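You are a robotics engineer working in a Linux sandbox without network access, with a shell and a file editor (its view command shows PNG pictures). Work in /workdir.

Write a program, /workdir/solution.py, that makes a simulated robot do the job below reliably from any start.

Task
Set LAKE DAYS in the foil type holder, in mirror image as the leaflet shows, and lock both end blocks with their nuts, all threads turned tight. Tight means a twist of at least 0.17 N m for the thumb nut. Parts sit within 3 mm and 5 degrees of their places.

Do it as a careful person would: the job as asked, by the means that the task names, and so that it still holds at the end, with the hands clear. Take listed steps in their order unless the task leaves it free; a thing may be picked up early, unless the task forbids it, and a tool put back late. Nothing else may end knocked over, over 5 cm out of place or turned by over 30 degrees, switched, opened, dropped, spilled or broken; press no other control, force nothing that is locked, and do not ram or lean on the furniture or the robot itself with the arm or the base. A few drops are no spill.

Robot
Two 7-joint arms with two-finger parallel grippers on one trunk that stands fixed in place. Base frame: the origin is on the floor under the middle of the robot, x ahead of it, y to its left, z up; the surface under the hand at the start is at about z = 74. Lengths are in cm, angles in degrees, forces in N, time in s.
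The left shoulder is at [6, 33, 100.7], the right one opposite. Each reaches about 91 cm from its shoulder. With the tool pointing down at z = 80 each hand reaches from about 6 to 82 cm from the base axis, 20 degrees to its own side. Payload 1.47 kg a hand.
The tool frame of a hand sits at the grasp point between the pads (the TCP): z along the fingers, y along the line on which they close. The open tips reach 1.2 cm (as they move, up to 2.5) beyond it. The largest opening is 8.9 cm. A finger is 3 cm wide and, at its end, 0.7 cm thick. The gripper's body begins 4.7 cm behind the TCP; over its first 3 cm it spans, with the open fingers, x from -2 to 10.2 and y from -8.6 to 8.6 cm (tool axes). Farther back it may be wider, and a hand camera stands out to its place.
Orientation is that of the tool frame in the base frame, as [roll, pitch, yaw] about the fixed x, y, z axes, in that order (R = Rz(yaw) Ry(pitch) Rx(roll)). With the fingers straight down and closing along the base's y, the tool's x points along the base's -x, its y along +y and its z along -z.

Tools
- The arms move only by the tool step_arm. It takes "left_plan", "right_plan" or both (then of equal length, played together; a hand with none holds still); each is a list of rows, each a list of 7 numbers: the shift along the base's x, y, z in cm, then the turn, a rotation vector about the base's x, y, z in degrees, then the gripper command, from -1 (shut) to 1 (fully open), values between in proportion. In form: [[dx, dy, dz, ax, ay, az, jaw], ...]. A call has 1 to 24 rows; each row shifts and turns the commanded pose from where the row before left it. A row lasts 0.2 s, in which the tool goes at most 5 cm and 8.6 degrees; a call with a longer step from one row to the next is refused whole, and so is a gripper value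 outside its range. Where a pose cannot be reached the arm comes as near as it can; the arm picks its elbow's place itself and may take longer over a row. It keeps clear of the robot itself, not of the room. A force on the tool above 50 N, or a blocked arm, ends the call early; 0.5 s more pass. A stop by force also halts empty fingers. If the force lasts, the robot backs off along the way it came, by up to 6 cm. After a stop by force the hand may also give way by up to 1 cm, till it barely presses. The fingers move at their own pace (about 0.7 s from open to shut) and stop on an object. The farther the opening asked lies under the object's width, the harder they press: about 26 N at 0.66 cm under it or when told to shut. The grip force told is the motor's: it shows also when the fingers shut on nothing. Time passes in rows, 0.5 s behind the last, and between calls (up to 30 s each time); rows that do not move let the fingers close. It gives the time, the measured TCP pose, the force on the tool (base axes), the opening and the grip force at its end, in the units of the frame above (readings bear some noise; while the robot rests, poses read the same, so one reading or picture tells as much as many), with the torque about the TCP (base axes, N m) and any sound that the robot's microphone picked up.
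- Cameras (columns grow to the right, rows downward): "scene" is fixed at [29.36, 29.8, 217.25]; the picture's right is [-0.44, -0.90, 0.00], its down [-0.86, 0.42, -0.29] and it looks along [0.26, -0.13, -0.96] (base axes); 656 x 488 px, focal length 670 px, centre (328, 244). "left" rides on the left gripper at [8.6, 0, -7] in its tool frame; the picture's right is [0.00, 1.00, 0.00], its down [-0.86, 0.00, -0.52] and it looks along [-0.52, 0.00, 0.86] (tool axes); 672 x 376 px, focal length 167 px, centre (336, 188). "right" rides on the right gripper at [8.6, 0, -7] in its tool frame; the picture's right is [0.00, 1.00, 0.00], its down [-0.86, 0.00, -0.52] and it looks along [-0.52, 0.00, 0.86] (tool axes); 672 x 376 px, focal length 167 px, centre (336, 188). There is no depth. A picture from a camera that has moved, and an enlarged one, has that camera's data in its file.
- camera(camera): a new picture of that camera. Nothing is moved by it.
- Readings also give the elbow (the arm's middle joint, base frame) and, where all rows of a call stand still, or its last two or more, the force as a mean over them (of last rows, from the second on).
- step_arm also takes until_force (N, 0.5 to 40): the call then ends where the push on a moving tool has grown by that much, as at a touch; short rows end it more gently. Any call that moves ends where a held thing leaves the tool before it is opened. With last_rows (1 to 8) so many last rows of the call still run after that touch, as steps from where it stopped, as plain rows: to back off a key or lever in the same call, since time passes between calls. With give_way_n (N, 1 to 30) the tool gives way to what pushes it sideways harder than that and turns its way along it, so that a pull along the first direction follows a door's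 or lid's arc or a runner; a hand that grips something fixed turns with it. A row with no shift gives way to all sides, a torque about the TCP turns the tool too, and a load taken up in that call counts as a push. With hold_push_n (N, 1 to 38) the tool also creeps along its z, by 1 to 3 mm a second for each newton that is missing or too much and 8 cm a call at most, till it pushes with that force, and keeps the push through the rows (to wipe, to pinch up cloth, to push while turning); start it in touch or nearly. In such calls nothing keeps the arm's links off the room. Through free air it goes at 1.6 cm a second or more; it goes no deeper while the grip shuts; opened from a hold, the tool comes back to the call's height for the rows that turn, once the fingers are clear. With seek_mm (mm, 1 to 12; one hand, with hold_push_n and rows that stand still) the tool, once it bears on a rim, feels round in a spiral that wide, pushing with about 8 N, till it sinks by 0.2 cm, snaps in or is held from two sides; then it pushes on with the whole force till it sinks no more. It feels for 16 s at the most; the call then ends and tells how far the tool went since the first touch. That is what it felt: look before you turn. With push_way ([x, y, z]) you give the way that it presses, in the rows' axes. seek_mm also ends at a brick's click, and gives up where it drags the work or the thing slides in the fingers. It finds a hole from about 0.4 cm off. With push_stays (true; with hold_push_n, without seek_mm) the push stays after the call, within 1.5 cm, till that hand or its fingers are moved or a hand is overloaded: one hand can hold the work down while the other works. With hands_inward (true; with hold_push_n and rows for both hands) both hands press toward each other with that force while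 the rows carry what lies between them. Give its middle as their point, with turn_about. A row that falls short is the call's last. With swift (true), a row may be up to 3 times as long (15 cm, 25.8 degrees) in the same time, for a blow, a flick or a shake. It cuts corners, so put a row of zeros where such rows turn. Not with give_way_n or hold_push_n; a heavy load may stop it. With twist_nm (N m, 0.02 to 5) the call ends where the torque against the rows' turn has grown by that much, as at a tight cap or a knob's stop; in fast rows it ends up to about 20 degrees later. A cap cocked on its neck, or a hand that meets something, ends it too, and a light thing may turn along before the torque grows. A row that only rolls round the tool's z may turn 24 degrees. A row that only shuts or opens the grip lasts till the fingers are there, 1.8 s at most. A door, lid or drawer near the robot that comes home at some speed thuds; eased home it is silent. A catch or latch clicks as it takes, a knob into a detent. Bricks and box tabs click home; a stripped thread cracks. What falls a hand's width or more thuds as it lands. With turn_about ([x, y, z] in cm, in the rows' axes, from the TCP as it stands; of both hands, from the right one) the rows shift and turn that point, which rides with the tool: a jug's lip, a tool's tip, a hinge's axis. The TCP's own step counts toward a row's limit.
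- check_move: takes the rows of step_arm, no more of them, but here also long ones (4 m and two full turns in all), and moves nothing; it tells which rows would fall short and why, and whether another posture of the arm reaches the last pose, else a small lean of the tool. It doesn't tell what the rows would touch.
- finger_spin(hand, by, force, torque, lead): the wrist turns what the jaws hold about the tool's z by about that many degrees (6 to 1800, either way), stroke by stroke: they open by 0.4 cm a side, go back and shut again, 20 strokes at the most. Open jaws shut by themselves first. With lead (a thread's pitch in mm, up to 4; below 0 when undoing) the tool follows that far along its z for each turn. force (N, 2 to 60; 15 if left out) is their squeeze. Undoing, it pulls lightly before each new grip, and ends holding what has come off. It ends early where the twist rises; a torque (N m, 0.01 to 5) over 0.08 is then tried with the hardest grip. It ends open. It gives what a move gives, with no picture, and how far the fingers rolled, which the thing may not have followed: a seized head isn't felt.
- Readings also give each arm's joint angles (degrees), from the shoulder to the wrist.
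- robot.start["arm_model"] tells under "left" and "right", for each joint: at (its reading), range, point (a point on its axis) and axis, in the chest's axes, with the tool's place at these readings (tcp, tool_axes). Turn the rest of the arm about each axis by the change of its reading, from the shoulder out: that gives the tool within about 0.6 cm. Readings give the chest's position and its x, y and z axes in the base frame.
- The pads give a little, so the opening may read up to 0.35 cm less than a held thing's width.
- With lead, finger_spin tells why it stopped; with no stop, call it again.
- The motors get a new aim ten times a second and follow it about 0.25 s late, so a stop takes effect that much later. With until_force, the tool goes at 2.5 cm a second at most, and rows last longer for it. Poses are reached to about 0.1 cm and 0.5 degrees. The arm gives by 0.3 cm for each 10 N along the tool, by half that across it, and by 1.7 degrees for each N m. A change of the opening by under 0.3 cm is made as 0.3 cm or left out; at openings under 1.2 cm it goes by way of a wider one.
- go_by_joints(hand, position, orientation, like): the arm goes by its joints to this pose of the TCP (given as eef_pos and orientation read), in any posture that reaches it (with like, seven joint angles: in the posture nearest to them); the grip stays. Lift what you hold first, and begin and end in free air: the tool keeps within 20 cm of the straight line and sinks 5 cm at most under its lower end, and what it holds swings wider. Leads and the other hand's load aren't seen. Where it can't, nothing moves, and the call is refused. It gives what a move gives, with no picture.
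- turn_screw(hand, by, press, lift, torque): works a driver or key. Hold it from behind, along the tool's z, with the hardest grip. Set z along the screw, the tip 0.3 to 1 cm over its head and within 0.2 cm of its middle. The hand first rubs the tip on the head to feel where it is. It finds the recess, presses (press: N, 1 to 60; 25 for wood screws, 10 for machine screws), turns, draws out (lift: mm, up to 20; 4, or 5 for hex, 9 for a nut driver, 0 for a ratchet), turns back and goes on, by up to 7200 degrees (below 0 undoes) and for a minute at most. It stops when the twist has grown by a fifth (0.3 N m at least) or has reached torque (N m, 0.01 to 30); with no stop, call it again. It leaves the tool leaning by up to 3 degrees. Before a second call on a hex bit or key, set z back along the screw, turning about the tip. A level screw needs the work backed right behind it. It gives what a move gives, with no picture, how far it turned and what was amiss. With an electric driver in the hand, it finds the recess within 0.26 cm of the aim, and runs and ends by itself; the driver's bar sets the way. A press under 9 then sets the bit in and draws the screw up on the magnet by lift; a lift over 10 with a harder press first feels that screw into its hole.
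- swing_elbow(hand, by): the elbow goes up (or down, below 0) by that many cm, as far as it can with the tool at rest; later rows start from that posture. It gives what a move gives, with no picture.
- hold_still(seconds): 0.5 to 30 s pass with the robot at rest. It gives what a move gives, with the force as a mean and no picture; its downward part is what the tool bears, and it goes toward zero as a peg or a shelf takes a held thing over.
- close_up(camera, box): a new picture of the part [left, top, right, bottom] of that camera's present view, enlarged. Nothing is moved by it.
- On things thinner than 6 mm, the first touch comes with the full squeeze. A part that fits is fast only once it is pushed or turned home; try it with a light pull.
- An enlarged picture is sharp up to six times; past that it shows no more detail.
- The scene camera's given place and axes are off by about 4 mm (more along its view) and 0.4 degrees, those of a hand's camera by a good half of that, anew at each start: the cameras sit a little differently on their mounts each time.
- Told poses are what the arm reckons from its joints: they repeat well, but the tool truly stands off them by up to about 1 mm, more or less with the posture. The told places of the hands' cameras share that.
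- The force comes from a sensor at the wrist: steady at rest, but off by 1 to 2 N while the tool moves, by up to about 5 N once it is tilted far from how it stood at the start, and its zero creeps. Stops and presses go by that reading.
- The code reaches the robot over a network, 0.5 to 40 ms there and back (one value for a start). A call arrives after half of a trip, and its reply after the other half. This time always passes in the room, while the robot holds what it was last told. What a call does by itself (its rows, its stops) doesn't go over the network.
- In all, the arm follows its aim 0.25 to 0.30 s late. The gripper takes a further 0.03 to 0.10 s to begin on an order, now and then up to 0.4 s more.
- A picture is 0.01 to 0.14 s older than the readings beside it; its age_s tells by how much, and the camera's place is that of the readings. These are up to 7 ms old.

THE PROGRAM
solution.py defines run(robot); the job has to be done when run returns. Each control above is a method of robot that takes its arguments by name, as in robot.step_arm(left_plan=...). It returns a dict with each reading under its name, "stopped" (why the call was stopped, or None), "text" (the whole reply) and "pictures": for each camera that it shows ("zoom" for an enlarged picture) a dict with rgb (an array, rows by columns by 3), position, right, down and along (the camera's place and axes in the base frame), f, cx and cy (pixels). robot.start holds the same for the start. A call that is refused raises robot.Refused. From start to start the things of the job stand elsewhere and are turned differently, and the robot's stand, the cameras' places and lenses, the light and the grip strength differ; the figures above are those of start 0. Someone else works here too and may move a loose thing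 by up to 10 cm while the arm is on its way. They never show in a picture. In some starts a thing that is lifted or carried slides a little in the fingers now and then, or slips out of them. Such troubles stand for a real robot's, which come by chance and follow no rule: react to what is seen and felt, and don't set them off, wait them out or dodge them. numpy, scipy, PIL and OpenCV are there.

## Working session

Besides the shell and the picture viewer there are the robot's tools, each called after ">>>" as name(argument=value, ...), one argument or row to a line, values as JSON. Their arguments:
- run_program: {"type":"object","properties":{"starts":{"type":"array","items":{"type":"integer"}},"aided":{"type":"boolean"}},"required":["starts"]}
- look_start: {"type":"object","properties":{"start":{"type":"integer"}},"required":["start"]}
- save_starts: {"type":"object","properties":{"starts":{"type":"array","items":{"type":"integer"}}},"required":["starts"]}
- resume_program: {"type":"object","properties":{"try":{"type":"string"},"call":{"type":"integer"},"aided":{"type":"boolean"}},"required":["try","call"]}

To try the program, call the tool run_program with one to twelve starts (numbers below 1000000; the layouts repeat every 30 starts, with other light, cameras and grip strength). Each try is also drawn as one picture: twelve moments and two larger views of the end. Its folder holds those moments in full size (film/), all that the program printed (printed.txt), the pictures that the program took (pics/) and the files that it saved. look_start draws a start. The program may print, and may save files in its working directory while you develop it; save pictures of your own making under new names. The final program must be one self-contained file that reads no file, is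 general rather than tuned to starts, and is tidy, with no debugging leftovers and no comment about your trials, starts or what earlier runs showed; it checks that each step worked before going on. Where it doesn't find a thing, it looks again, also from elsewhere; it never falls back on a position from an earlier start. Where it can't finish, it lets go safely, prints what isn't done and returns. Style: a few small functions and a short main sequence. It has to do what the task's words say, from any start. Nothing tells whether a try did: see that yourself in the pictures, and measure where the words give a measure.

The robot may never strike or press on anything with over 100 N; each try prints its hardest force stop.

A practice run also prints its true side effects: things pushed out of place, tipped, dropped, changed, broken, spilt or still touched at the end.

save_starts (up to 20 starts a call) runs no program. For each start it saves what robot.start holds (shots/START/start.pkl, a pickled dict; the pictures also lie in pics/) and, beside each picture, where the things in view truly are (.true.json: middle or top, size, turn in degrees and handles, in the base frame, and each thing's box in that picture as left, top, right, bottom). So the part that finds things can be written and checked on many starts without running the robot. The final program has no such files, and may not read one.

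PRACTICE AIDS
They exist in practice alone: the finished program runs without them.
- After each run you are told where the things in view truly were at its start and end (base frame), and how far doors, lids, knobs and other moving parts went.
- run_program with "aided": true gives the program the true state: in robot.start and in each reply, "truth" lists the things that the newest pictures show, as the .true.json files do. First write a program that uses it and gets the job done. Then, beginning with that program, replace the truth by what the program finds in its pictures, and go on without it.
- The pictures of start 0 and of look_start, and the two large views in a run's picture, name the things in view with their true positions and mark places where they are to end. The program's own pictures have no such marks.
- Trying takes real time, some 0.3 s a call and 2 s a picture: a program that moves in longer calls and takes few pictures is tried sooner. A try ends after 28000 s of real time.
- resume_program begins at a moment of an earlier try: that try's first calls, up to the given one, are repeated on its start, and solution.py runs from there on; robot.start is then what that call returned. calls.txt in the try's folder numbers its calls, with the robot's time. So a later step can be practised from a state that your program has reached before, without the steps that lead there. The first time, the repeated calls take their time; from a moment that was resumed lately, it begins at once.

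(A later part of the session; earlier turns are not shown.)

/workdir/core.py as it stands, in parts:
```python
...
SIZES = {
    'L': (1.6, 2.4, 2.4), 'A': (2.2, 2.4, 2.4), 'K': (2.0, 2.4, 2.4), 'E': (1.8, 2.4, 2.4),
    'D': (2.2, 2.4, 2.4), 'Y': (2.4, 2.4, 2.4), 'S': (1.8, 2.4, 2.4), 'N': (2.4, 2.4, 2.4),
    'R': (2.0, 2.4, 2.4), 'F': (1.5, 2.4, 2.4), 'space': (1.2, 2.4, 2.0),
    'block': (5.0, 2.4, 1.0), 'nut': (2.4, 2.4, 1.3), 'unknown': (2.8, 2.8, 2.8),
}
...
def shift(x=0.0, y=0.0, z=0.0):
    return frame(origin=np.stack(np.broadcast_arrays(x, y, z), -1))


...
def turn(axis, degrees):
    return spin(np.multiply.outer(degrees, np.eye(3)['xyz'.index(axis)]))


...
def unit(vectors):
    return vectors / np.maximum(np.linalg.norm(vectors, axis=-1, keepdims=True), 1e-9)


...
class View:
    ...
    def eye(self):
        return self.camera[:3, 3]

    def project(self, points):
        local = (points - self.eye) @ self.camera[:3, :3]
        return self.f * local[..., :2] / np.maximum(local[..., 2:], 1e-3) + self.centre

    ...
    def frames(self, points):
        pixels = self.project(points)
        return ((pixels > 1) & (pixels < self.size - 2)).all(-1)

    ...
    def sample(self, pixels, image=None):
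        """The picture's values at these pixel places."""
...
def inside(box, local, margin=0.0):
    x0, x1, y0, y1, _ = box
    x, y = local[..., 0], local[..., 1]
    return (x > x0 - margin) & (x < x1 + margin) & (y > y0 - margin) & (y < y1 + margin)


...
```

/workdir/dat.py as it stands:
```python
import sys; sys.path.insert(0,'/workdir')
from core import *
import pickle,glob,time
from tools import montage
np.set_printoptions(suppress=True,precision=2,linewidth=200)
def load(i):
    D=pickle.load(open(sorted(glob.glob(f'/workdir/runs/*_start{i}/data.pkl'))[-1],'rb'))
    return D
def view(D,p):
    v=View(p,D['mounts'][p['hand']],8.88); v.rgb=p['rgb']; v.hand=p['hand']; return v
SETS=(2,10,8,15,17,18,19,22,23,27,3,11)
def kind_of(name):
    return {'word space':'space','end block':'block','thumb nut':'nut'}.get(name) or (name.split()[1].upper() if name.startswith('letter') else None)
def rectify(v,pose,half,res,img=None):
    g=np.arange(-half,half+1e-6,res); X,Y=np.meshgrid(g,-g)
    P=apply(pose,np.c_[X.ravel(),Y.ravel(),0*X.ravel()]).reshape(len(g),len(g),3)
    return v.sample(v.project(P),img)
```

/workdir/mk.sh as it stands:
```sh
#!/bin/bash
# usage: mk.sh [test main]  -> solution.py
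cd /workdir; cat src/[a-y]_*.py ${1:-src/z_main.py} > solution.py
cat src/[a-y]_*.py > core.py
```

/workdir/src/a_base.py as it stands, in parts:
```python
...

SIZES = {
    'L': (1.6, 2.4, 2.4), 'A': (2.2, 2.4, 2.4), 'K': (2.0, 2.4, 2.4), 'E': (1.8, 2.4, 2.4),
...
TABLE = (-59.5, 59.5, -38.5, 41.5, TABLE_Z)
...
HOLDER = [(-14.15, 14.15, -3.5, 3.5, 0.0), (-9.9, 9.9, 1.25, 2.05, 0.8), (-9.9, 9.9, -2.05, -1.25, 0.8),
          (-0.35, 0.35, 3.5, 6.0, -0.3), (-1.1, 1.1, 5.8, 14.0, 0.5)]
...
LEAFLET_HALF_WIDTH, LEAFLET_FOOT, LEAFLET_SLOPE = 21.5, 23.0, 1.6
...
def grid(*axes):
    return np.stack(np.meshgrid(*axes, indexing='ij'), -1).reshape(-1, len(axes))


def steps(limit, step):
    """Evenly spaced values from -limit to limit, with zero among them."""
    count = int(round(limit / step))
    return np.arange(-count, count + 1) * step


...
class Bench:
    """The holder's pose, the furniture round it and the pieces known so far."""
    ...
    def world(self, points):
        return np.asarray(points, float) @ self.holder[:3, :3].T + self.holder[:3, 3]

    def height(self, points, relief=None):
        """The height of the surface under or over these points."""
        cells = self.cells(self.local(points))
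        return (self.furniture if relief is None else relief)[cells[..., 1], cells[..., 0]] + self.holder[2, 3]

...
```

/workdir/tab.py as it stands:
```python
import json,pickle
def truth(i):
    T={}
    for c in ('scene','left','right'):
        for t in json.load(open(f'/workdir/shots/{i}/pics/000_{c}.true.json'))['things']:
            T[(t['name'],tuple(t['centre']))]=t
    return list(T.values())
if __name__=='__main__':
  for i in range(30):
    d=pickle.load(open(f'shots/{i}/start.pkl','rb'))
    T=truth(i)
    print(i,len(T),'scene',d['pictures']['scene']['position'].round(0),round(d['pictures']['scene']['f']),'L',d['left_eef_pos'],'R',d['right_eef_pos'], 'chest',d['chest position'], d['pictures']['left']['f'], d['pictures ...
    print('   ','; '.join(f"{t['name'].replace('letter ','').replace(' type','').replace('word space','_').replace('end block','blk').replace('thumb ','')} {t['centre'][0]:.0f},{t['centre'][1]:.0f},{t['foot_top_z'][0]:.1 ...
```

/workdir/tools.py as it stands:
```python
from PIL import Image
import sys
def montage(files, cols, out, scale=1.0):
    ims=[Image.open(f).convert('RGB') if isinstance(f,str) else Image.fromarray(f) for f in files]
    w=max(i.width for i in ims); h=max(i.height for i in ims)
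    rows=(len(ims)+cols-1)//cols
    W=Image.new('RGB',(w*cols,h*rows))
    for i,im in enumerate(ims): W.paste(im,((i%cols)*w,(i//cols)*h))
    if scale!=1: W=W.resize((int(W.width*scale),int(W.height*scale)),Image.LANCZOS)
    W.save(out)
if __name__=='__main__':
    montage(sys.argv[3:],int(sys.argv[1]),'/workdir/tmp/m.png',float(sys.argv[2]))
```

View /workdir/tmp/m.png

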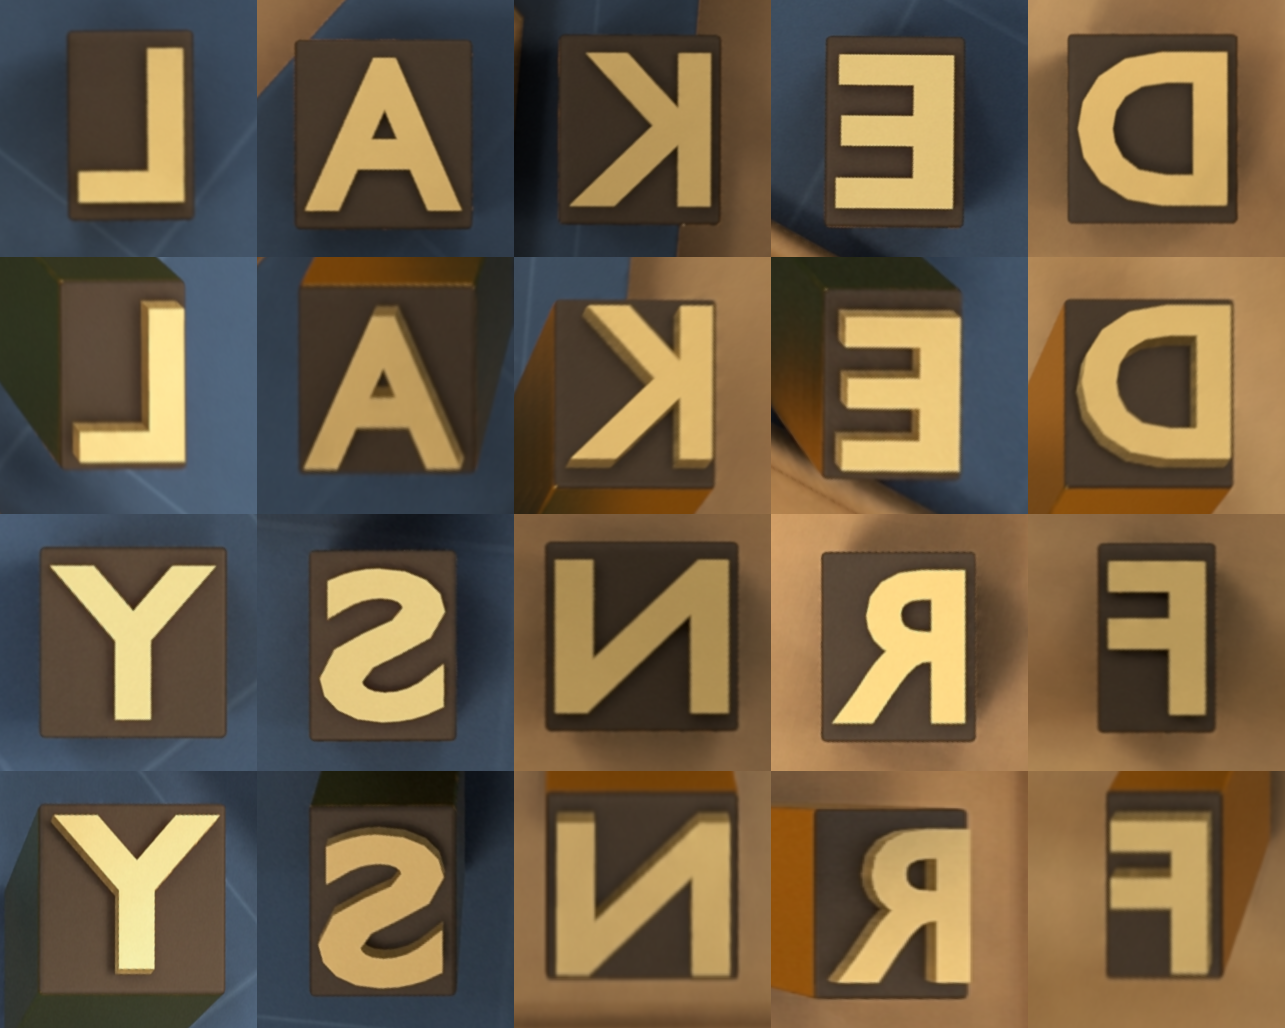

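```bash
cd /workdir && cat > tmp/t_g2.py <<'EOF'
from dat import *
res=0.01; half=1.6; c=160
S={}
def edge(prof,lo,hi):
    g=np.linalg.norm(np.gradient(prof,axis=0),axis=1); k=lo+g[lo:hi].argmax(); w=g[k-3:k+4]; return (np.arange(k-3,k+4)*w**2).sum()/(w**2).sum()
for i in SETS:
    D=load(i)
    for t in D['truth']:
        k=kind_of(t['name'])
        if k and (len(k)==1 or k=='space') and not t['tilt']:
            ps=[p for p in D['log'] if p['tag']==(t['name'],tuple(t['centre']))]
            if len(ps)<2: continue
            v=view(D,ps[0]); top=1.0 if k=='space' else 1.2
            pose=shift(*t['centre'])@turn('z',t['yaw'])@shift(z=top)
            if unit(v.eye-pose[:3,3])[2]<0.97: continue
            im=rectify(v,pose,half,res); face=rectify(v,pose@shift(z=0 if k=='space' else -0.15),half,res)
            w=int(SIZES[k][0]*50)
            if k=='space':
                px=face[100:220].mean(0); py=face[:,c-30:c+30].mean(1)
                S.setdefault(k,[]).append((None,edge(px,c+w-15,c+w+15)-edge(px,c-w-15,c-w+15),edge(py,265,295)-edge(py,25,55),0,0,0)); continue
            L=im[...,:2].mean(-1); inner=L[c-100:c+100,c-w+15:c+w-15]; lo,hi=np.percentile(inner,[10,90])
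            if hi-lo<40: continue
            m=(L>(lo+hi)/2).astype(np.uint8); n,lab,st,_=cv2.connectedComponentsWithStats(cv2.morphologyEx(m,cv2.MORPH_OPEN,np.ones((3,3))))
            good=[j for j in range(1,n) if 185<st[j,3]<205 and st[j,2]<2*w]
            if not good: continue
            j=good[0]; x0,y0,ww,hh=st[j,:4]; cx,cy=x0+ww/2-.5,y0+hh/2-.5; a,b=int(cx),int(cy)
            px=np.r_[face[b-115:b-103],face[b+103:b+115]].mean(0); py=face[:,a-40:a+40].mean(1)
            xl,xr=edge(px,a-w-8,a-w+9),edge(px,a+w-8,a+w+9); yt,yb=edge(py,b-128,b-110),edge(py,b+110,b+128)
            soft=np.clip((L-lo)/(hi-lo),0,1)*cv2.dilate((lab==j).astype(np.uint8),np.ones((7,7)))
            soft=cv2.warpAffine(soft.astype(np.float32),np.array([[1,0,c-cx],[0,1,c-cy]]),soft.shape)
            S.setdefault(k,[]).append((soft,xr-xl,yb-yt,(xl+xr)/2-cx,(yt+yb)/2-cy,hh))
ims=[];G={}
for k,L in S.items():
    a=np.array([l[1:] for l in L]); print(k,len(L),'w,d,offx,offy,gh',np.median(a,0),'w/d*2.4 %.3f'%np.median(a[:,0]/a[:,1]*2.4),'+-%.3f'%np.std(a[:,0]/a[:,1]*2.4))
    if k=='space': continue
    m=np.mean([l[0] for l in L],0).astype(np.float32)
    al=[]
    for l in L:
        _,W=cv2.findTransformECC(m,l[0],np.eye(2,3,dtype=np.float32),cv2.MOTION_AFFINE,(3,50,1e-6),None,5); al.append(cv2.warpAffine(l[0],W,m.shape,flags=cv2.INTER_LINEAR|cv2.WARP_INVERSE_MAP))
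    G[k]=np.median(al,0)
pickle.dump(G,open('tmp/glyphs.pkl','wb'))
EOF
python3 tmp/t_g2.py
```

```text
L 11 w,d,offx,offy,gh [159.57 238.9   -0.16   0.21 192.  ] w/d*2.4 1.603 +-0.008
K 10 w,d,offx,offy,gh [204.74 238.97  -1.71  -0.33 193.  ] w/d*2.4 2.057 +-0.014
E 11 w,d,offx,offy,gh [175.43 239.95  -0.03  -0.23 193.  ] w/d*2.4 1.753 +-0.009
space 10 w,d,offx,offy,gh [115.6  235.21   0.     0.     0.  ] w/d*2.4 1.182 +-0.013
D 10 w,d,offx,offy,gh [214.59 237.69  -0.37  -0.09 192.  ] w/d*2.4 2.164 +-0.015
Y 11 w,d,offx,offy,gh [235.55 239.11  -0.57   0.59 193.  ] w/d*2.4 2.363 +-0.020
S 9 w,d,offx,offy,gh [185.43 240.27   0.     0.26 192.  ] w/d*2.4 1.852 +-0.022
N 12 w,d,offx,offy,gh [244.1     nan  -0.06    nan 192.  ] w/d*2.4 nan +-nan
R 11 w,d,offx,offy,gh [195.09 240.18  -1.    -0.02 192.  ] w/d*2.4 1.949 +-0.002
F 12 w,d,offx,offy,gh [149.11 239.24   0.05  -0.01 192.  ] w/d*2.4 1.496 +-0.021
A 15 w,d,offx,offy,gh [224.46 238.2   -0.05  -0.05 192.  ] w/d*2.4 2.264 +-0.016/workdir/tmp/t_g2.py:27: RuntimeWarning: Mean of empty slice.
  px=np.r_[face[b-115:b-103],face[b+103:b+115]].mean(0); py=face[:,a-40:a+40].mean(1)
numpy/_core/_methods.py:136: RuntimeWarning: invalid value encountered in divide
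  ret = um.true_divide(
```

```bash
cd /workdir && cat > tmp/t_g3.py <<'EOF'
from dat import *
G=pickle.load(open('tmp/glyphs.pkl','rb')); out={}; ims=[]
for k in 'LAKEDYSNRF':
    g=cv2.resize(G[k].astype(np.float32),None,fx=4,fy=4,interpolation=cv2.INTER_CUBIC)
    cs,h=cv2.findContours((g>.5).astype(np.uint8),cv2.RETR_CCOMP,cv2.CHAIN_APPROX_NONE); loops=[]
    for c in sorted(cs,key=len,reverse=True):
        if len(c)<150: continue
        P=c[:,0].astype(float); V=cv2.approxPolyDP(c,9 if k in 'SDR' else 16,True)[:,0]
        idx=sorted(int(np.argmin(((P-v)**2).sum(1))) for v in V); n=len(idx); L=[]
        idx=[a for a,b in zip(idx,idx[1:]+[idx[0]+len(P)]) if b-a>22]
        for a,b in zip(idx,idx[1:]+[idx[0]+len(P)]):
            m=min(20,(b-a)//4); q=P[np.arange(a+m,b-m)%len(P)]; mu=q.mean(0); d=np.linalg.svd(q-mu)[2][0]; L.append((mu,np.array([-d[1],d[0]])))
        W=[]
        for j in range(len(L)):
            (m1,n1),(m2,n2)=L[j-1],L[j]; A=np.array([n1,n2,[.03,0],[0,.03]]); W.append(np.linalg.lstsq(A,np.r_[n1@m1,n2@m2,.03*P[idx[j]]],rcond=None)[0])
        loops.append(((np.array(W)+.5)/4-.5-160)*(1,-1))
    allp=np.vstack(loops); ctr=(allp.min(0)+allp.max(0))/2
    print(k,'bbox',np.ptp(allp,axis=0),ctr)
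    out[k]=[np.rint(l).astype(int) for l in loops]
    im=cv2.cvtColor((G[k]*200).astype(np.uint8),cv2.COLOR_GRAY2RGB)
    for l in loops: cv2.polylines(im,[np.rint((l*(1,-1)+160)*16).astype(np.int32)],True,(255,0,0),1,cv2.LINE_AA,4)
    ims.append(im[40:280,30:290])
montage(ims,5,'tmp/m.png')
for k,v in out.items(): print(repr(k)+':',repr(' | '.join(' '.join(f'{x},{y}' for x,y in l) for l in v))+',')
EOF
python3 tmp/t_g3.py
```

```text
L bbox [131.32 191.5 ] [-0.22  0.13]
A bbox [197.23 192.09] [-0.08  0.12]
K bbox [177.44 191.77] [-1.78  0.01]
E bbox [147.1  192.34] [-0.09  0.03]
D bbox [186.56 191.64] [-0.34  0.07]
Y bbox [208.09 192.57] [0.01 0.01]
S bbox [157.23 193.04] [-0.01 -0.04]
N bbox [216.28 191.51] [0.02 0.13]
R bbox [166.37 192.76] [-0.69  0.25]
F bbox [121.32 192.04] [0.03 0.14]
'L': '21,96 21,-57 -66,-57 -66,-96 65,-96 65,96',
'A': '-12,96 -99,-95 -56,-95 -32,-44 33,-44 56,-96 99,-96 16,96 | 2,31 17,-6 -15,-6',
'K': '-70,96 14,5 -90,-96 -33,-96 46,-19 46,-96 87,-96 87,96 46,96 46,27 -17,96',
'E': '-70,96 -70,58 23,58 23,20 -67,20 -67,-18 23,-18 23,-58 -74,-58 -74,-96 73,-96 73,96',
'D': '12,96 -35,87 -68,65 -87,34 -94,0 -86,-35 -65,-66 -32,-88 11,-96 93,-96 93,96 | 18,58 50,58 50,-58 16,-58 -18,-51 -37,-36 -47,-17 -50,0 -46,22 -34,41 -13,53',
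'Y': '-104,96 -23,2 -23,-96 22,-96 22,2 104,96 49,96 0,40 -49,96',
'S': '-22,96 -69,82 -69,33 -35,52 -13,59 10,58 20,54 26,48 14,33 -59,-3 -79,-41 -73,-63 -57,-81 -31,-92 2,-97 39,-93 77,-78 77,-23 42,-49 17,-59 -12,-58 -27,-48 -13,-29 60,8 79,41 72,65 55,82 25,94',
'N': '-108,96 -108,-96 -69,-96 61,28 61,-96 108,-96 108,96 71,96 -61,-28 -61,96',
'R': '4,95 -23,81 -37,63 -42,36 -35,11 -19,-5 -84,-96 -33,-96 7,-38 24,-22 40,-18 40,-96 82,-96 82,97 | 40,60 40,18 17,20 6,26 1,38 5,52 17,58',
'F': '-61,96 -61,57 15,58 15,51 15,24 -60,24 -60,-14 16,-14 16,-96 61,-96 60,96',
```

View /workdir/tmp/m.png

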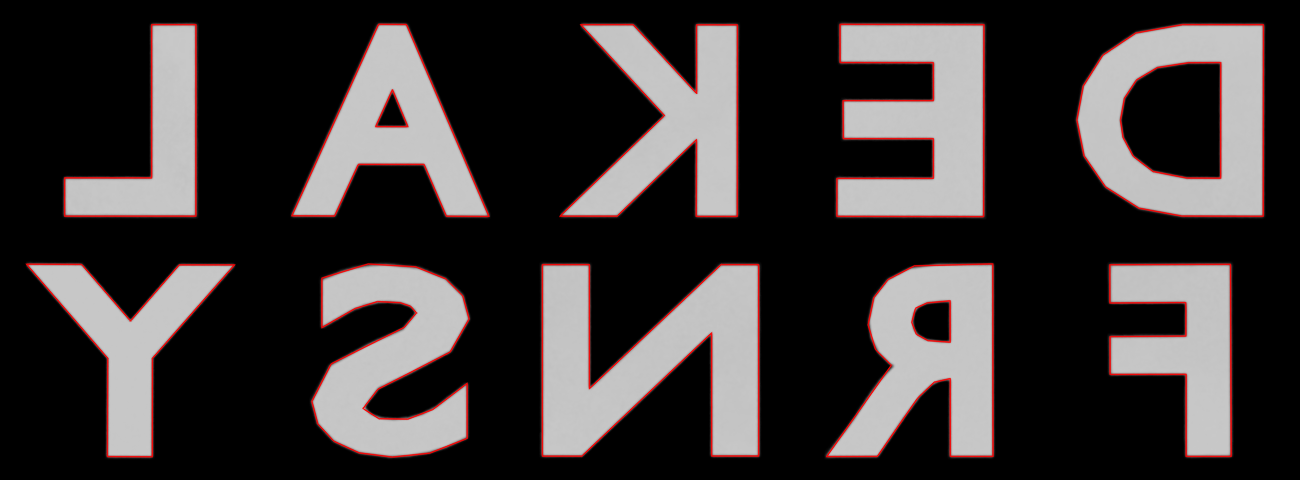

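```bash
cd /workdir
python3 - <<'EOF'
s=open('src/a_base.py').read()
a=s.index("SIZES = {"); b=s.index("ROW = ")
s=s[:a]+'''WIDTHS = {'L': 1.6, 'A': 2.25, 'K': 2.05, 'E': 1.75, 'D': 2.15, 'Y': 2.35, 'S': 1.85, 'N': 2.45, 'R': 1.95, 'F': 1.5}
SIZES = {**{letter: (width, 2.4, 2.4) for letter, width in WIDTHS.items()},
         'space': (1.2, 2.4, 2.0), 'block': (5.0, 2.4, 1.0), 'nut': (2.4, 2.4, 1.3), 'unknown': (2.8, 2.8, 2.8)}
# The raised, mirrored letters as seen on the types' faces: polygons in tenths of a millimetre.
GLYPHS = {
    'L': '21,96 21,-57 -66,-57 -66,-96 66,-96 66,96',
    'A': '-14,96 -99,-96 -56,-96 -33,-44 33,-44 56,-96 99,-96 14,96 | 0,31 16,-6 -16,-6',
    'K': '-68,96 16,5 -88,-96 -31,-96 48,-19 48,-96 89,-96 89,96 48,96 48,27 -15,96',
    'E': '-70,96 -70,58 23,58 23,20 -67,20 -67,-18 23,-18 23,-58 -74,-58 -74,-96 73,-96 73,96',
    'D': '12,96 -35,87 -68,65 -87,34 -94,0 -86,-35 -65,-66 -32,-88 11,-96 93,-96 93,96 | '
         '18,58 50,58 50,-58 16,-58 -18,-51 -37,-36 -47,-17 -50,0 -46,22 -34,41 -13,53',
    'Y': '-104,96 -22,2 -22,-96 22,-96 22,2 104,96 49,96 0,40 -49,96',
    'S': '-22,96 -69,82 -69,33 -35,52 -13,59 10,58 20,54 26,48 14,33 -59,-3 -79,-41 -73,-63 -57,-81 -31,-92 2,-97 '
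         '39,-93 77,-78 77,-23 42,-49 17,-59 -12,-58 -27,-48 -13,-29 60,8 79,41 72,65 55,82 25,94',
    'N': '-108,96 -108,-96 -70,-96 61,28 61,-96 108,-96 108,96 70,96 -61,-28 -61,96',
    'R': '4,96 -23,81 -37,63 -42,36 -35,11 -19,-5 -84,-96 -33,-96 7,-38 24,-22 40,-18 40,-96 82,-96 82,96 | '
         '40,60 40,18 17,20 6,26 1,38 5,52 17,58',
    'F': '-61,96 -61,58 15,58 15,24 -60,24 -60,-14 15,-14 15,-96 61,-96 61,96',
}
GLYPH_TOP, TYPE_FACE = 1.2, 1.05
'''+s[b:]
open('src/a_base.py','w').write(s)
EOF
cat > src/e_blobs.py <<'EOF'
# ---------------------------------------------------------------- finding loose things

def running_median(image, axis):
    """The median along a 10 cm line round each cell, of the cells that have a value."""
    pad = [(0, 0)] * 3
    pad[axis] = (24, 24)
    padded = np.pad(image, pad, constant_values=np.nan)
    taps = np.sort([padded.take(np.arange(image.shape[axis]) + k, axis) for k in range(0, 49, 4)], axis=0)
    return np.take_along_axis(taps, np.isfinite(taps).sum(0, keepdims=True) // 2, 0)[0]


def strangeness(view, points):
    """How unlike the plain bench and its straight edges each of a grid of points looks; nan where it isn't seen."""
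    result = np.full(points.shape[:2], np.nan, np.float32)
    shown = view.frames(points) & (unit(view.eye - points)[..., 2] > 0.62)
    if shown.any():
        part = np.ix_(shown.any(1), shown.any(0))
        red, green, blue = np.moveaxis(np.log(view.sample(view.project(points[part])) + 12), -1, 0)
        tint = np.dstack([1.5 * (red - green), blue - green, 0.22 * green])
        tint[~shown[part]] = np.nan
        unlike = np.minimum(*[np.linalg.norm(tint - running_median(tint, axis), axis=-1) for axis in (0, 1)])
        result[part] = np.clip((unlike - 0.06) / 0.1, 0, 1)
    return result


def find_blobs(views, bench):
    """The middles of the things that stand out in all the views that show their place, clearest first."""
    cell = 0.2
    xs, ys = steps(TABLE[1] - 1, cell), np.arange(TABLE[2] + 1, 30, cell)
    local = grid(xs, ys, [0]).reshape(len(xs), len(ys), 3)
    points = bench.world(local)
    points[..., 2] = np.minimum(bench.height(points), bench.holder[2, 3]) + 0.8
    maps = np.array([strangeness(view, points) for view in views])
    seen = np.isfinite(maps).sum(0)
    hull = np.exp(np.nansum(np.log(maps + 0.1), 0) / np.maximum(seen, 1)) - 0.1
    leaflet = (-LEAFLET_HALF_WIDTH - 1, LEAFLET_HALF_WIDTH + 1, LEAFLET_FOOT - 1.5, 50, 0)
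    hull[(seen == 0) | inside(leaflet, local) | inside(HOLDER[-1], local, 0.5)] = 0
    hull = hull.astype(np.float32)
    smooth = cv2.GaussianBlur(hull, (0, 0), 0.6 / cell)
    blobs = []
    while smooth.max() > 0.3:
        peak = np.unravel_index(smooth.argmax(), smooth.shape)
        apart = np.linalg.norm(local - local[peak], axis=-1)
        weights = hull * (apart < 1.9)
        middle = np.tensordot(weights, points, 2) / weights.sum()
        blobs.append((np.r_[middle[:2], bench.height(middle) + 1.1], smooth[peak]))
        smooth[apart < 2.4] = 0
    return blobs, hull


EOF
./mk.sh /dev/null; cat > tmp/t_blob.py <<'EOF'
from dat import *
from tab import truth
ims=[]
for i in SETS:
    D=load(i); T=[t for t in truth(i) if kind_of(t['name'])]
    T=list({(t['name'],tuple(t['centre'])):t for t in T+[t for t in D['truth'] if kind_of(t['name'])]}.values())
    b=Bench(D['holders']['right']); t0=time.time()
    V=[view(D,p) for p in D['log'] if p['tag']=='survey']
    blobs,hull=find_blobs(V,b); C=np.array([t['centre'] for t in T]); out=[]; used=set()
    for t,c in zip(T,C):
        d=[np.linalg.norm((p-c)[:2]) for p,_ in blobs]; k=int(np.argmin(d))
        if d[k]<2: used|={j for j in range(len(d)) if d[j]<(3 if t['name']=='end block' else 2)}
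        if d[k]>0.45 or blobs[k][1]<0.6: out.append(f"{kind_of(t['name'])}/{t['tilt']} d{d[k]:.1f} s{blobs[k][1]:.2f}")
    print(i,'%.1fs'%(time.time()-t0),len(T),out,'FALSE',[(b.local(p)[:2].round(0).tolist(),round(float(s),2)) for j,(p,s) in enumerate(blobs) if j not in used])
    ims.append(cv2.cvtColor((hull.T[::-1].clip(0,1)*255).astype(np.uint8),cv2.COLOR_GRAY2RGB))
montage(ims[:6],2,'tmp/m.png')
EOF
python3 tmp/t_blob.py
```

```text
2 0.8s 17 ['K/0 d0.5 s0.85', 'block/0 d1.4 s0.55', 'block/0 d2.0 s0.50', 'A/90 d6.4 s0.97'] FALSE [([-3.0, -9.0], 0.33)]
10 0.6s 16 ['K/0 d0.5 s0.57', 'Y/0 d0.6 s0.71', 'block/0 d0.6 s0.34', 'block/0 d1.7 s0.50', 'nut/0 d3.2 s0.34', 'nut/90 d0.3 s0.51'] FALSE [([4.0, -10.0], 0.34), ([-4.0, -10.0], 0.32)]
8 0.6s 16 ['A/28 d0.6 s0.90', 'D/0 d0.8 s0.40', 'A/0 d0.5 s0.84', 'block/0 d1.1 s0.58', 'block/0 d1.6 s0.37', 'nut/45 d11.3 s0.90', 'nut/0 d0.5 s0.40'] FALSE [([-3.0, -10.0], 0.31)]
15 0.6s 16 ['block/0 d1.4 s0.51', 'block/0 d2.0 s0.43'] FALSE [([-4.0, -9.0], 0.36), ([4.0, -9.0], 0.34)]
17 0.6s 16 ['A/0 d0.6 s0.71', 'A/0 d0.5 s0.84', 'block/0 d1.3 s0.47', 'block/0 d2.0 s0.50'] FALSE [([-4.0, -9.0], 0.32)]
18 0.6s 16 ['block/0 d0.4 s0.36', 'block/0 d1.7 s0.49', 'nut/0 d6.0 s0.36', 'nut/37 d8.1 s0.77'] FALSE []
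19 0.6s 16 ['D/0 d0.5 s0.69', 'block/0 d1.2 s0.51', 'block/0 d1.7 s0.42', 'nut/0 d0.2 s0.51', 'nut/0 d0.2 s0.36'] FALSE [([4.0, -9.0], 0.35), ([-4.0, -9.0], 0.34), ([-41.0, 4.0], 0.31)]
22 0.6s 17 ['K/38 d0.5 s0.86', 'block/0 d0.9 s0.34', 'block/0 d1.6 s0.31', 'nut/0 d7.8 s0.40', 'nut/0 d8.9 s0.74', 'D/0 d7.5 s0.78'] FALSE [([-3.0, -9.0], 0.38), ([5.0, -9.0], 0.33)]
23 0.6s 16 ['block/0 d1.2 s0.56', 'block/0 d1.8 s0.41'] FALSE [([-3.0, -9.0], 0.33)]
27 0.6s 16 ['D/26 d0.5 s0.91', 'A/0 d0.6 s0.78', 'block/0 d1.3 s0.58', 'block/0 d2.1 s0.50', 'nut/0 d4.1 s0.35'] FALSE [([-32.0, 13.0], 0.5), ([4.0, -9.0], 0.37), ([-3.0, -10.0], 0.35)]
3 0.5s 16 ['block/0 d1.3 s0.57', 'block/0 d1.9 s0.53', 'nut/0 d8.5 s0.37'] FALSE [([-3.0, -9.0], 0.35), ([4.0, -9.0], 0.33)]
11 0.5s 16 ['block/0 d0.7 s0.31', 'block/0 d1.8 s0.38', 'nut/0 d8.1 s0.34', 'nut/0 d0.2 s0.48'] FALSE [([-4.0, -9.0], 0.34)]
```

View /workdir/tmp/m.png

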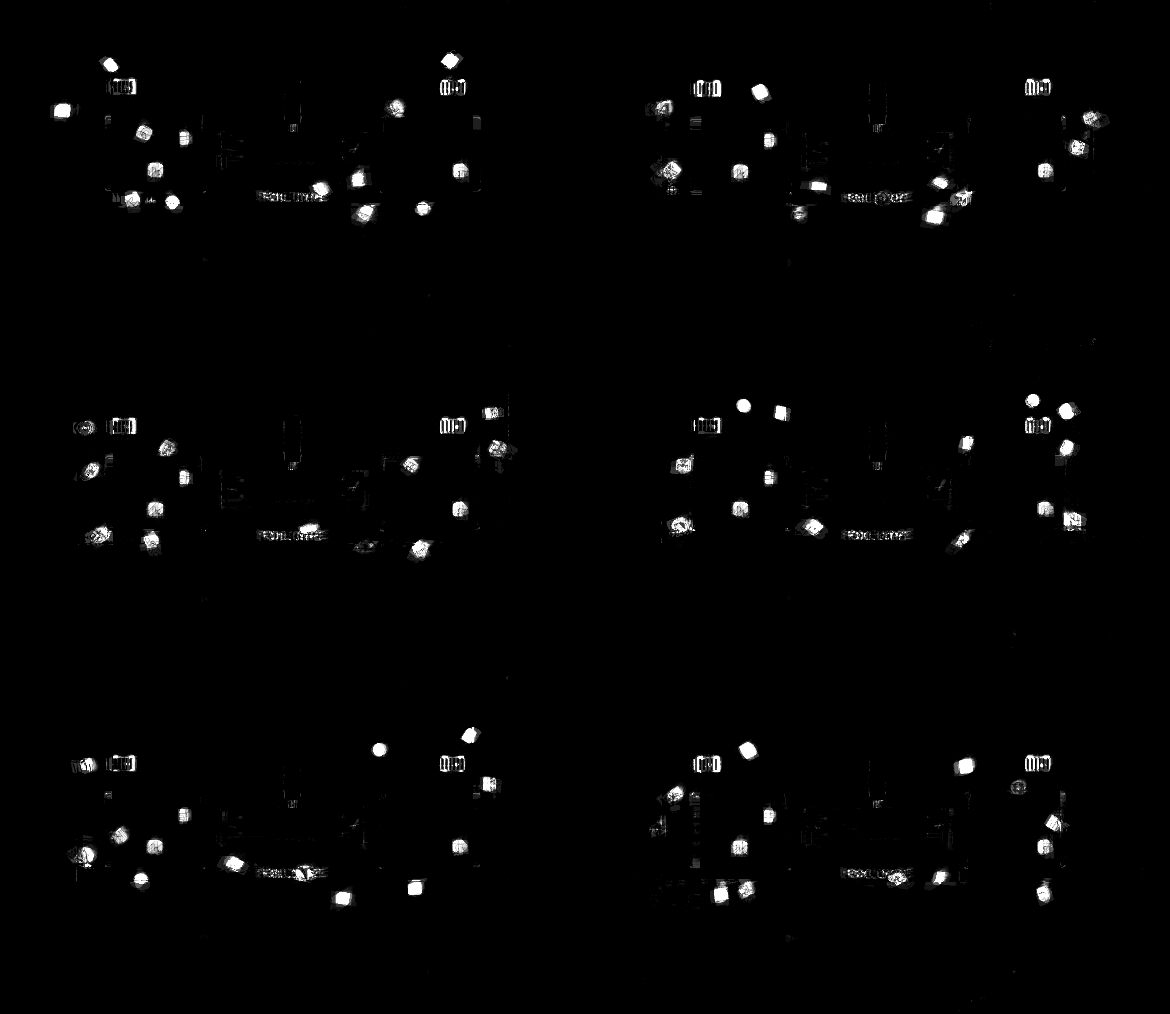

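```bash
cd /workdir && python3 - <<'EOF'
s=open('src/e_blobs.py').read()
s=s.replace('10 cm line','14 cm line').replace("(24, 24)","(36, 36)").replace("range(0, 49, 4)","range(0, 73, 6)")
s=s.replace("""        red, green, blue = np.moveaxis(np.log(view.sample(view.project(points[part])) + 12), -1, 0)
""","""        plain = cv2.morphologyEx(view.sample(view.project(points[part])), cv2.MORPH_OPEN, np.ones((3, 3), np.uint8))
        red, green, blue = np.moveaxis(np.log(plain + 12), -1, 0)
""")
s=s.replace("0.22 * green","0.3 * green").replace("(unlike - 0.06) / 0.1","(unlike - 0.04) / 0.1")
s=s.replace("np.exp(np.nansum(np.log(maps + 0.1), 0) / np.maximum(seen, 1)) - 0.1","np.exp(np.nansum(np.log(maps + 0.4), 0) / np.maximum(seen, 1)) - 0.4")
open('src/e_blobs.py','w').write(s)
EOF
./mk.sh /dev/null; sed -i 's/d\[k\]>0.45 or/d[k]>(0.8 if t["name"]!="end block" else 1.6) or/' tmp/t_blob.py; python3 tmp/t_blob.py
```

```text
2 1.0s 17 ['block/0 d1.1 s0.43', 'block/0 d0.9 s0.52', 'A/90 d6.4 s0.98'] FALSE [([-2.0, -9.0], 0.55), ([-14.0, 0.0], 0.42), ([-0.0, -9.0], 0.38), ([-5.0, -9.0], 0.36), ([0.0, 5.0], 0.36), ([-14.0, 2.0], 0.34), ([-37.0, 6.0], 0.32)]
10 0.8s 16 ['Y/0 d0.9 s0.87', 'nut/0 d1.6 s0.47'] FALSE [([-41.0, -8.0], 0.81), ([0.0, 5.0], 0.42), ([-3.0, -10.0], 0.36), ([-6.0, -9.0], 0.35), ([15.0, -0.0], 0.34), ([14.0, 2.0], 0.34), ([5.0, -9.0], 0.33), ([-36.0, 5.0], 0.31), ([-14.0, 0.0], 0.31)]
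8 0.8s 16 ['D/0 d1.0 s0.54', 'nut/45 d0.7 s0.35'] FALSE [([-37.0, -10.0], 0.53), ([-2.0, -10.0], 0.5), ([14.0, -0.0], 0.43), ([14.0, 2.0], 0.41), ([0.0, 5.0], 0.4), ([-14.0, 0.0], 0.36), ([-37.0, 6.0], 0.33), ([-14.0, 2.0], 0.3), ([27.0, -11.0], 0.3)]
15 0.8s 16 [] FALSE [([-3.0, -10.0], 0.54), ([14.0, 1.0], 0.51), ([4.0, -9.0], 0.5), ([0.0, -9.0], 0.48), ([15.0, -1.0], 0.44), ([0.0, 5.0], 0.39), ([40.0, -8.0], 0.39), ([43.0, 29.0], 0.33), ([-14.0, 2.0], 0.32), ([6.0, -9.0], 0.31), ([-5.0, -9.0], 0.31), ([-8.0, -9.0], 0.3)]
17 0.8s 16 [] FALSE [([-1.0, -9.0], 0.52), ([14.0, 2.0], 0.43), ([43.0, 29.0], 0.4), ([-14.0, 2.0], 0.36), ([-0.0, 5.0], 0.35), ([14.0, -0.0], 0.34), ([-3.0, -9.0], 0.34), ([-37.0, 6.0], 0.33), ([-11.0, 2.0], 0.31), ([-6.0, -9.0], 0.31)]
18 0.8s 16 ['nut/37 d0.5 s0.30'] FALSE [([34.0, -12.0], 0.51), ([-0.0, -10.0], 0.48), ([15.0, 1.0], 0.46), ([-2.0, -10.0], 0.42), ([-37.0, 6.0], 0.4), ([-6.0, -9.0], 0.39), ([14.0, -1.0], 0.38), ([-14.0, 1.0], 0.36), ([8.0, -10.0], 0.36), ([-0.0, 5.0], 0.35), ([37.0, 5.0], 0.32), ([-11.0, 2.0], 0.31), ([-36.0, 3.0], 0.31)]
19 0.8s 16 ['nut/0 d0.6 s0.50'] FALSE [([41.0, -8.0], 0.57), ([4.0, -9.0], 0.54), ([-2.0, -9.0], 0.53), ([-5.0, -9.0], 0.42), ([-0.0, -9.0], 0.41), ([0.0, 5.0], 0.39), ([-14.0, 2.0], 0.35), ([43.0, 29.0], 0.35), ([-37.0, 6.0], 0.32), ([-11.0, 2.0], 0.31)]
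22 0.8s 17 ['block/0 d1.1 s0.45', 'nut/0 d0.6 s0.34', 'D/0 d7.6 s0.90'] FALSE [([-41.0, -8.0], 0.58), ([-2.0, -9.0], 0.56), ([32.0, -11.0], 0.51), ([15.0, 0.0], 0.46), ([5.0, -9.0], 0.46), ([-14.0, 0.0], 0.4), ([0.0, -9.0], 0.39), ([3.0, -9.0], 0.39), ([0.0, 5.0], 0.36), ([-37.0, 6.0], 0.32), ([-6.0, -9.0], 0.31), ([43.0, 28.0], 0.3), ([15.0, -1.0], 0.3)]
23 0.8s 16 [] FALSE [([-2.0, -9.0], 0.53), ([1.0, -10.0], 0.45), ([14.0, 1.0], 0.43), ([4.0, -10.0], 0.39), ([0.0, 4.0], 0.36), ([14.0, -1.0], 0.35), ([-5.0, -9.0], 0.33), ([37.0, 6.0], 0.31)]
27 0.7s 16 ['nut/0 d0.8 s0.33'] FALSE [([-3.0, -10.0], 0.47), ([0.0, -10.0], 0.43), ([-14.0, 2.0], 0.41), ([4.0, -9.0], 0.4), ([0.0, 5.0], 0.32)]
3 0.8s 16 [] FALSE [([40.0, -7.0], 0.81), ([-38.0, -7.0], 0.63), ([30.0, -12.0], 0.55), ([-7.0, -9.0], 0.52), ([-2.0, -9.0], 0.5), ([1.0, -9.0], 0.5), ([14.0, 1.0], 0.45), ([5.0, -9.0], 0.4), ([14.0, -1.0], 0.39), ([-14.0, 0.0], 0.39), ([0.0, 5.0], 0.38), ([-40.0, -8.0], 0.31), ([-14.0, 2.0], 0.31)]
11 0.8s 16 ['nut/0 d1.0 s0.45', 'nut/0 d0.7 s0.52'] FALSE [([-0.0, -9.0], 0.51), ([-14.0, 0.0], 0.51), ([15.0, 1.0], 0.49), ([43.0, 29.0], 0.47), ([-3.0, -9.0], 0.45), ([-5.0, -9.0], 0.43), ([14.0, -1.0], 0.38), ([36.0, 6.0], 0.37), ([0.0, 5.0], 0.35), ([-37.0, 6.0], 0.33)]
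```

View /workdir/tmp/m.png

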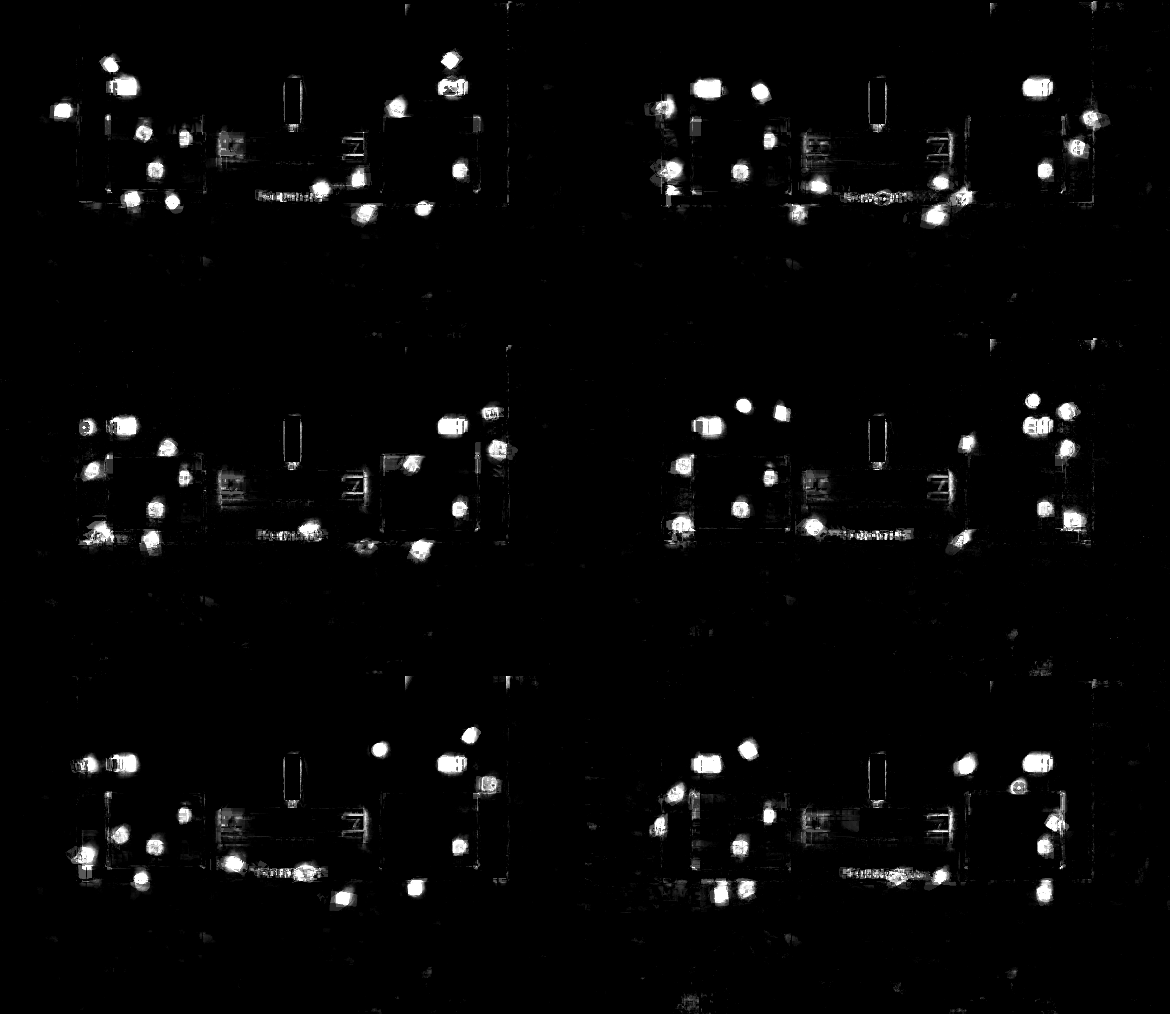

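```bash
cd /workdir && cat > tmp/t_nutv.py <<'EOF'
from dat import *
ims=[]
for i in (10,8,18,22,27,11,3):
    D=load(i); b=Bench(D['holders']['right']); V=[view(D,p) for p in D['log'] if p['tag']=='survey']
    for t in D['truth']:
        if t['name']=='thumb nut':
            c=np.array(t['centre']); vs=sorted([v for v in V if v.frames(c[None])[0]],key=lambda v:-unit(v.eye-c)[2])[:4]
            row=[rectify(v,shift(*c)@turn('z',-90)@shift(z=.65),3,0.04,v.rgb.astype(np.float32)).astype(np.uint8) for v in vs]
            ims+=row+[row[0]*0]*(4-len(row))
montage(ims,8,'tmp/m.png')
EOF
python3 tmp/t_nutv.py
```

```text
(no output)
```

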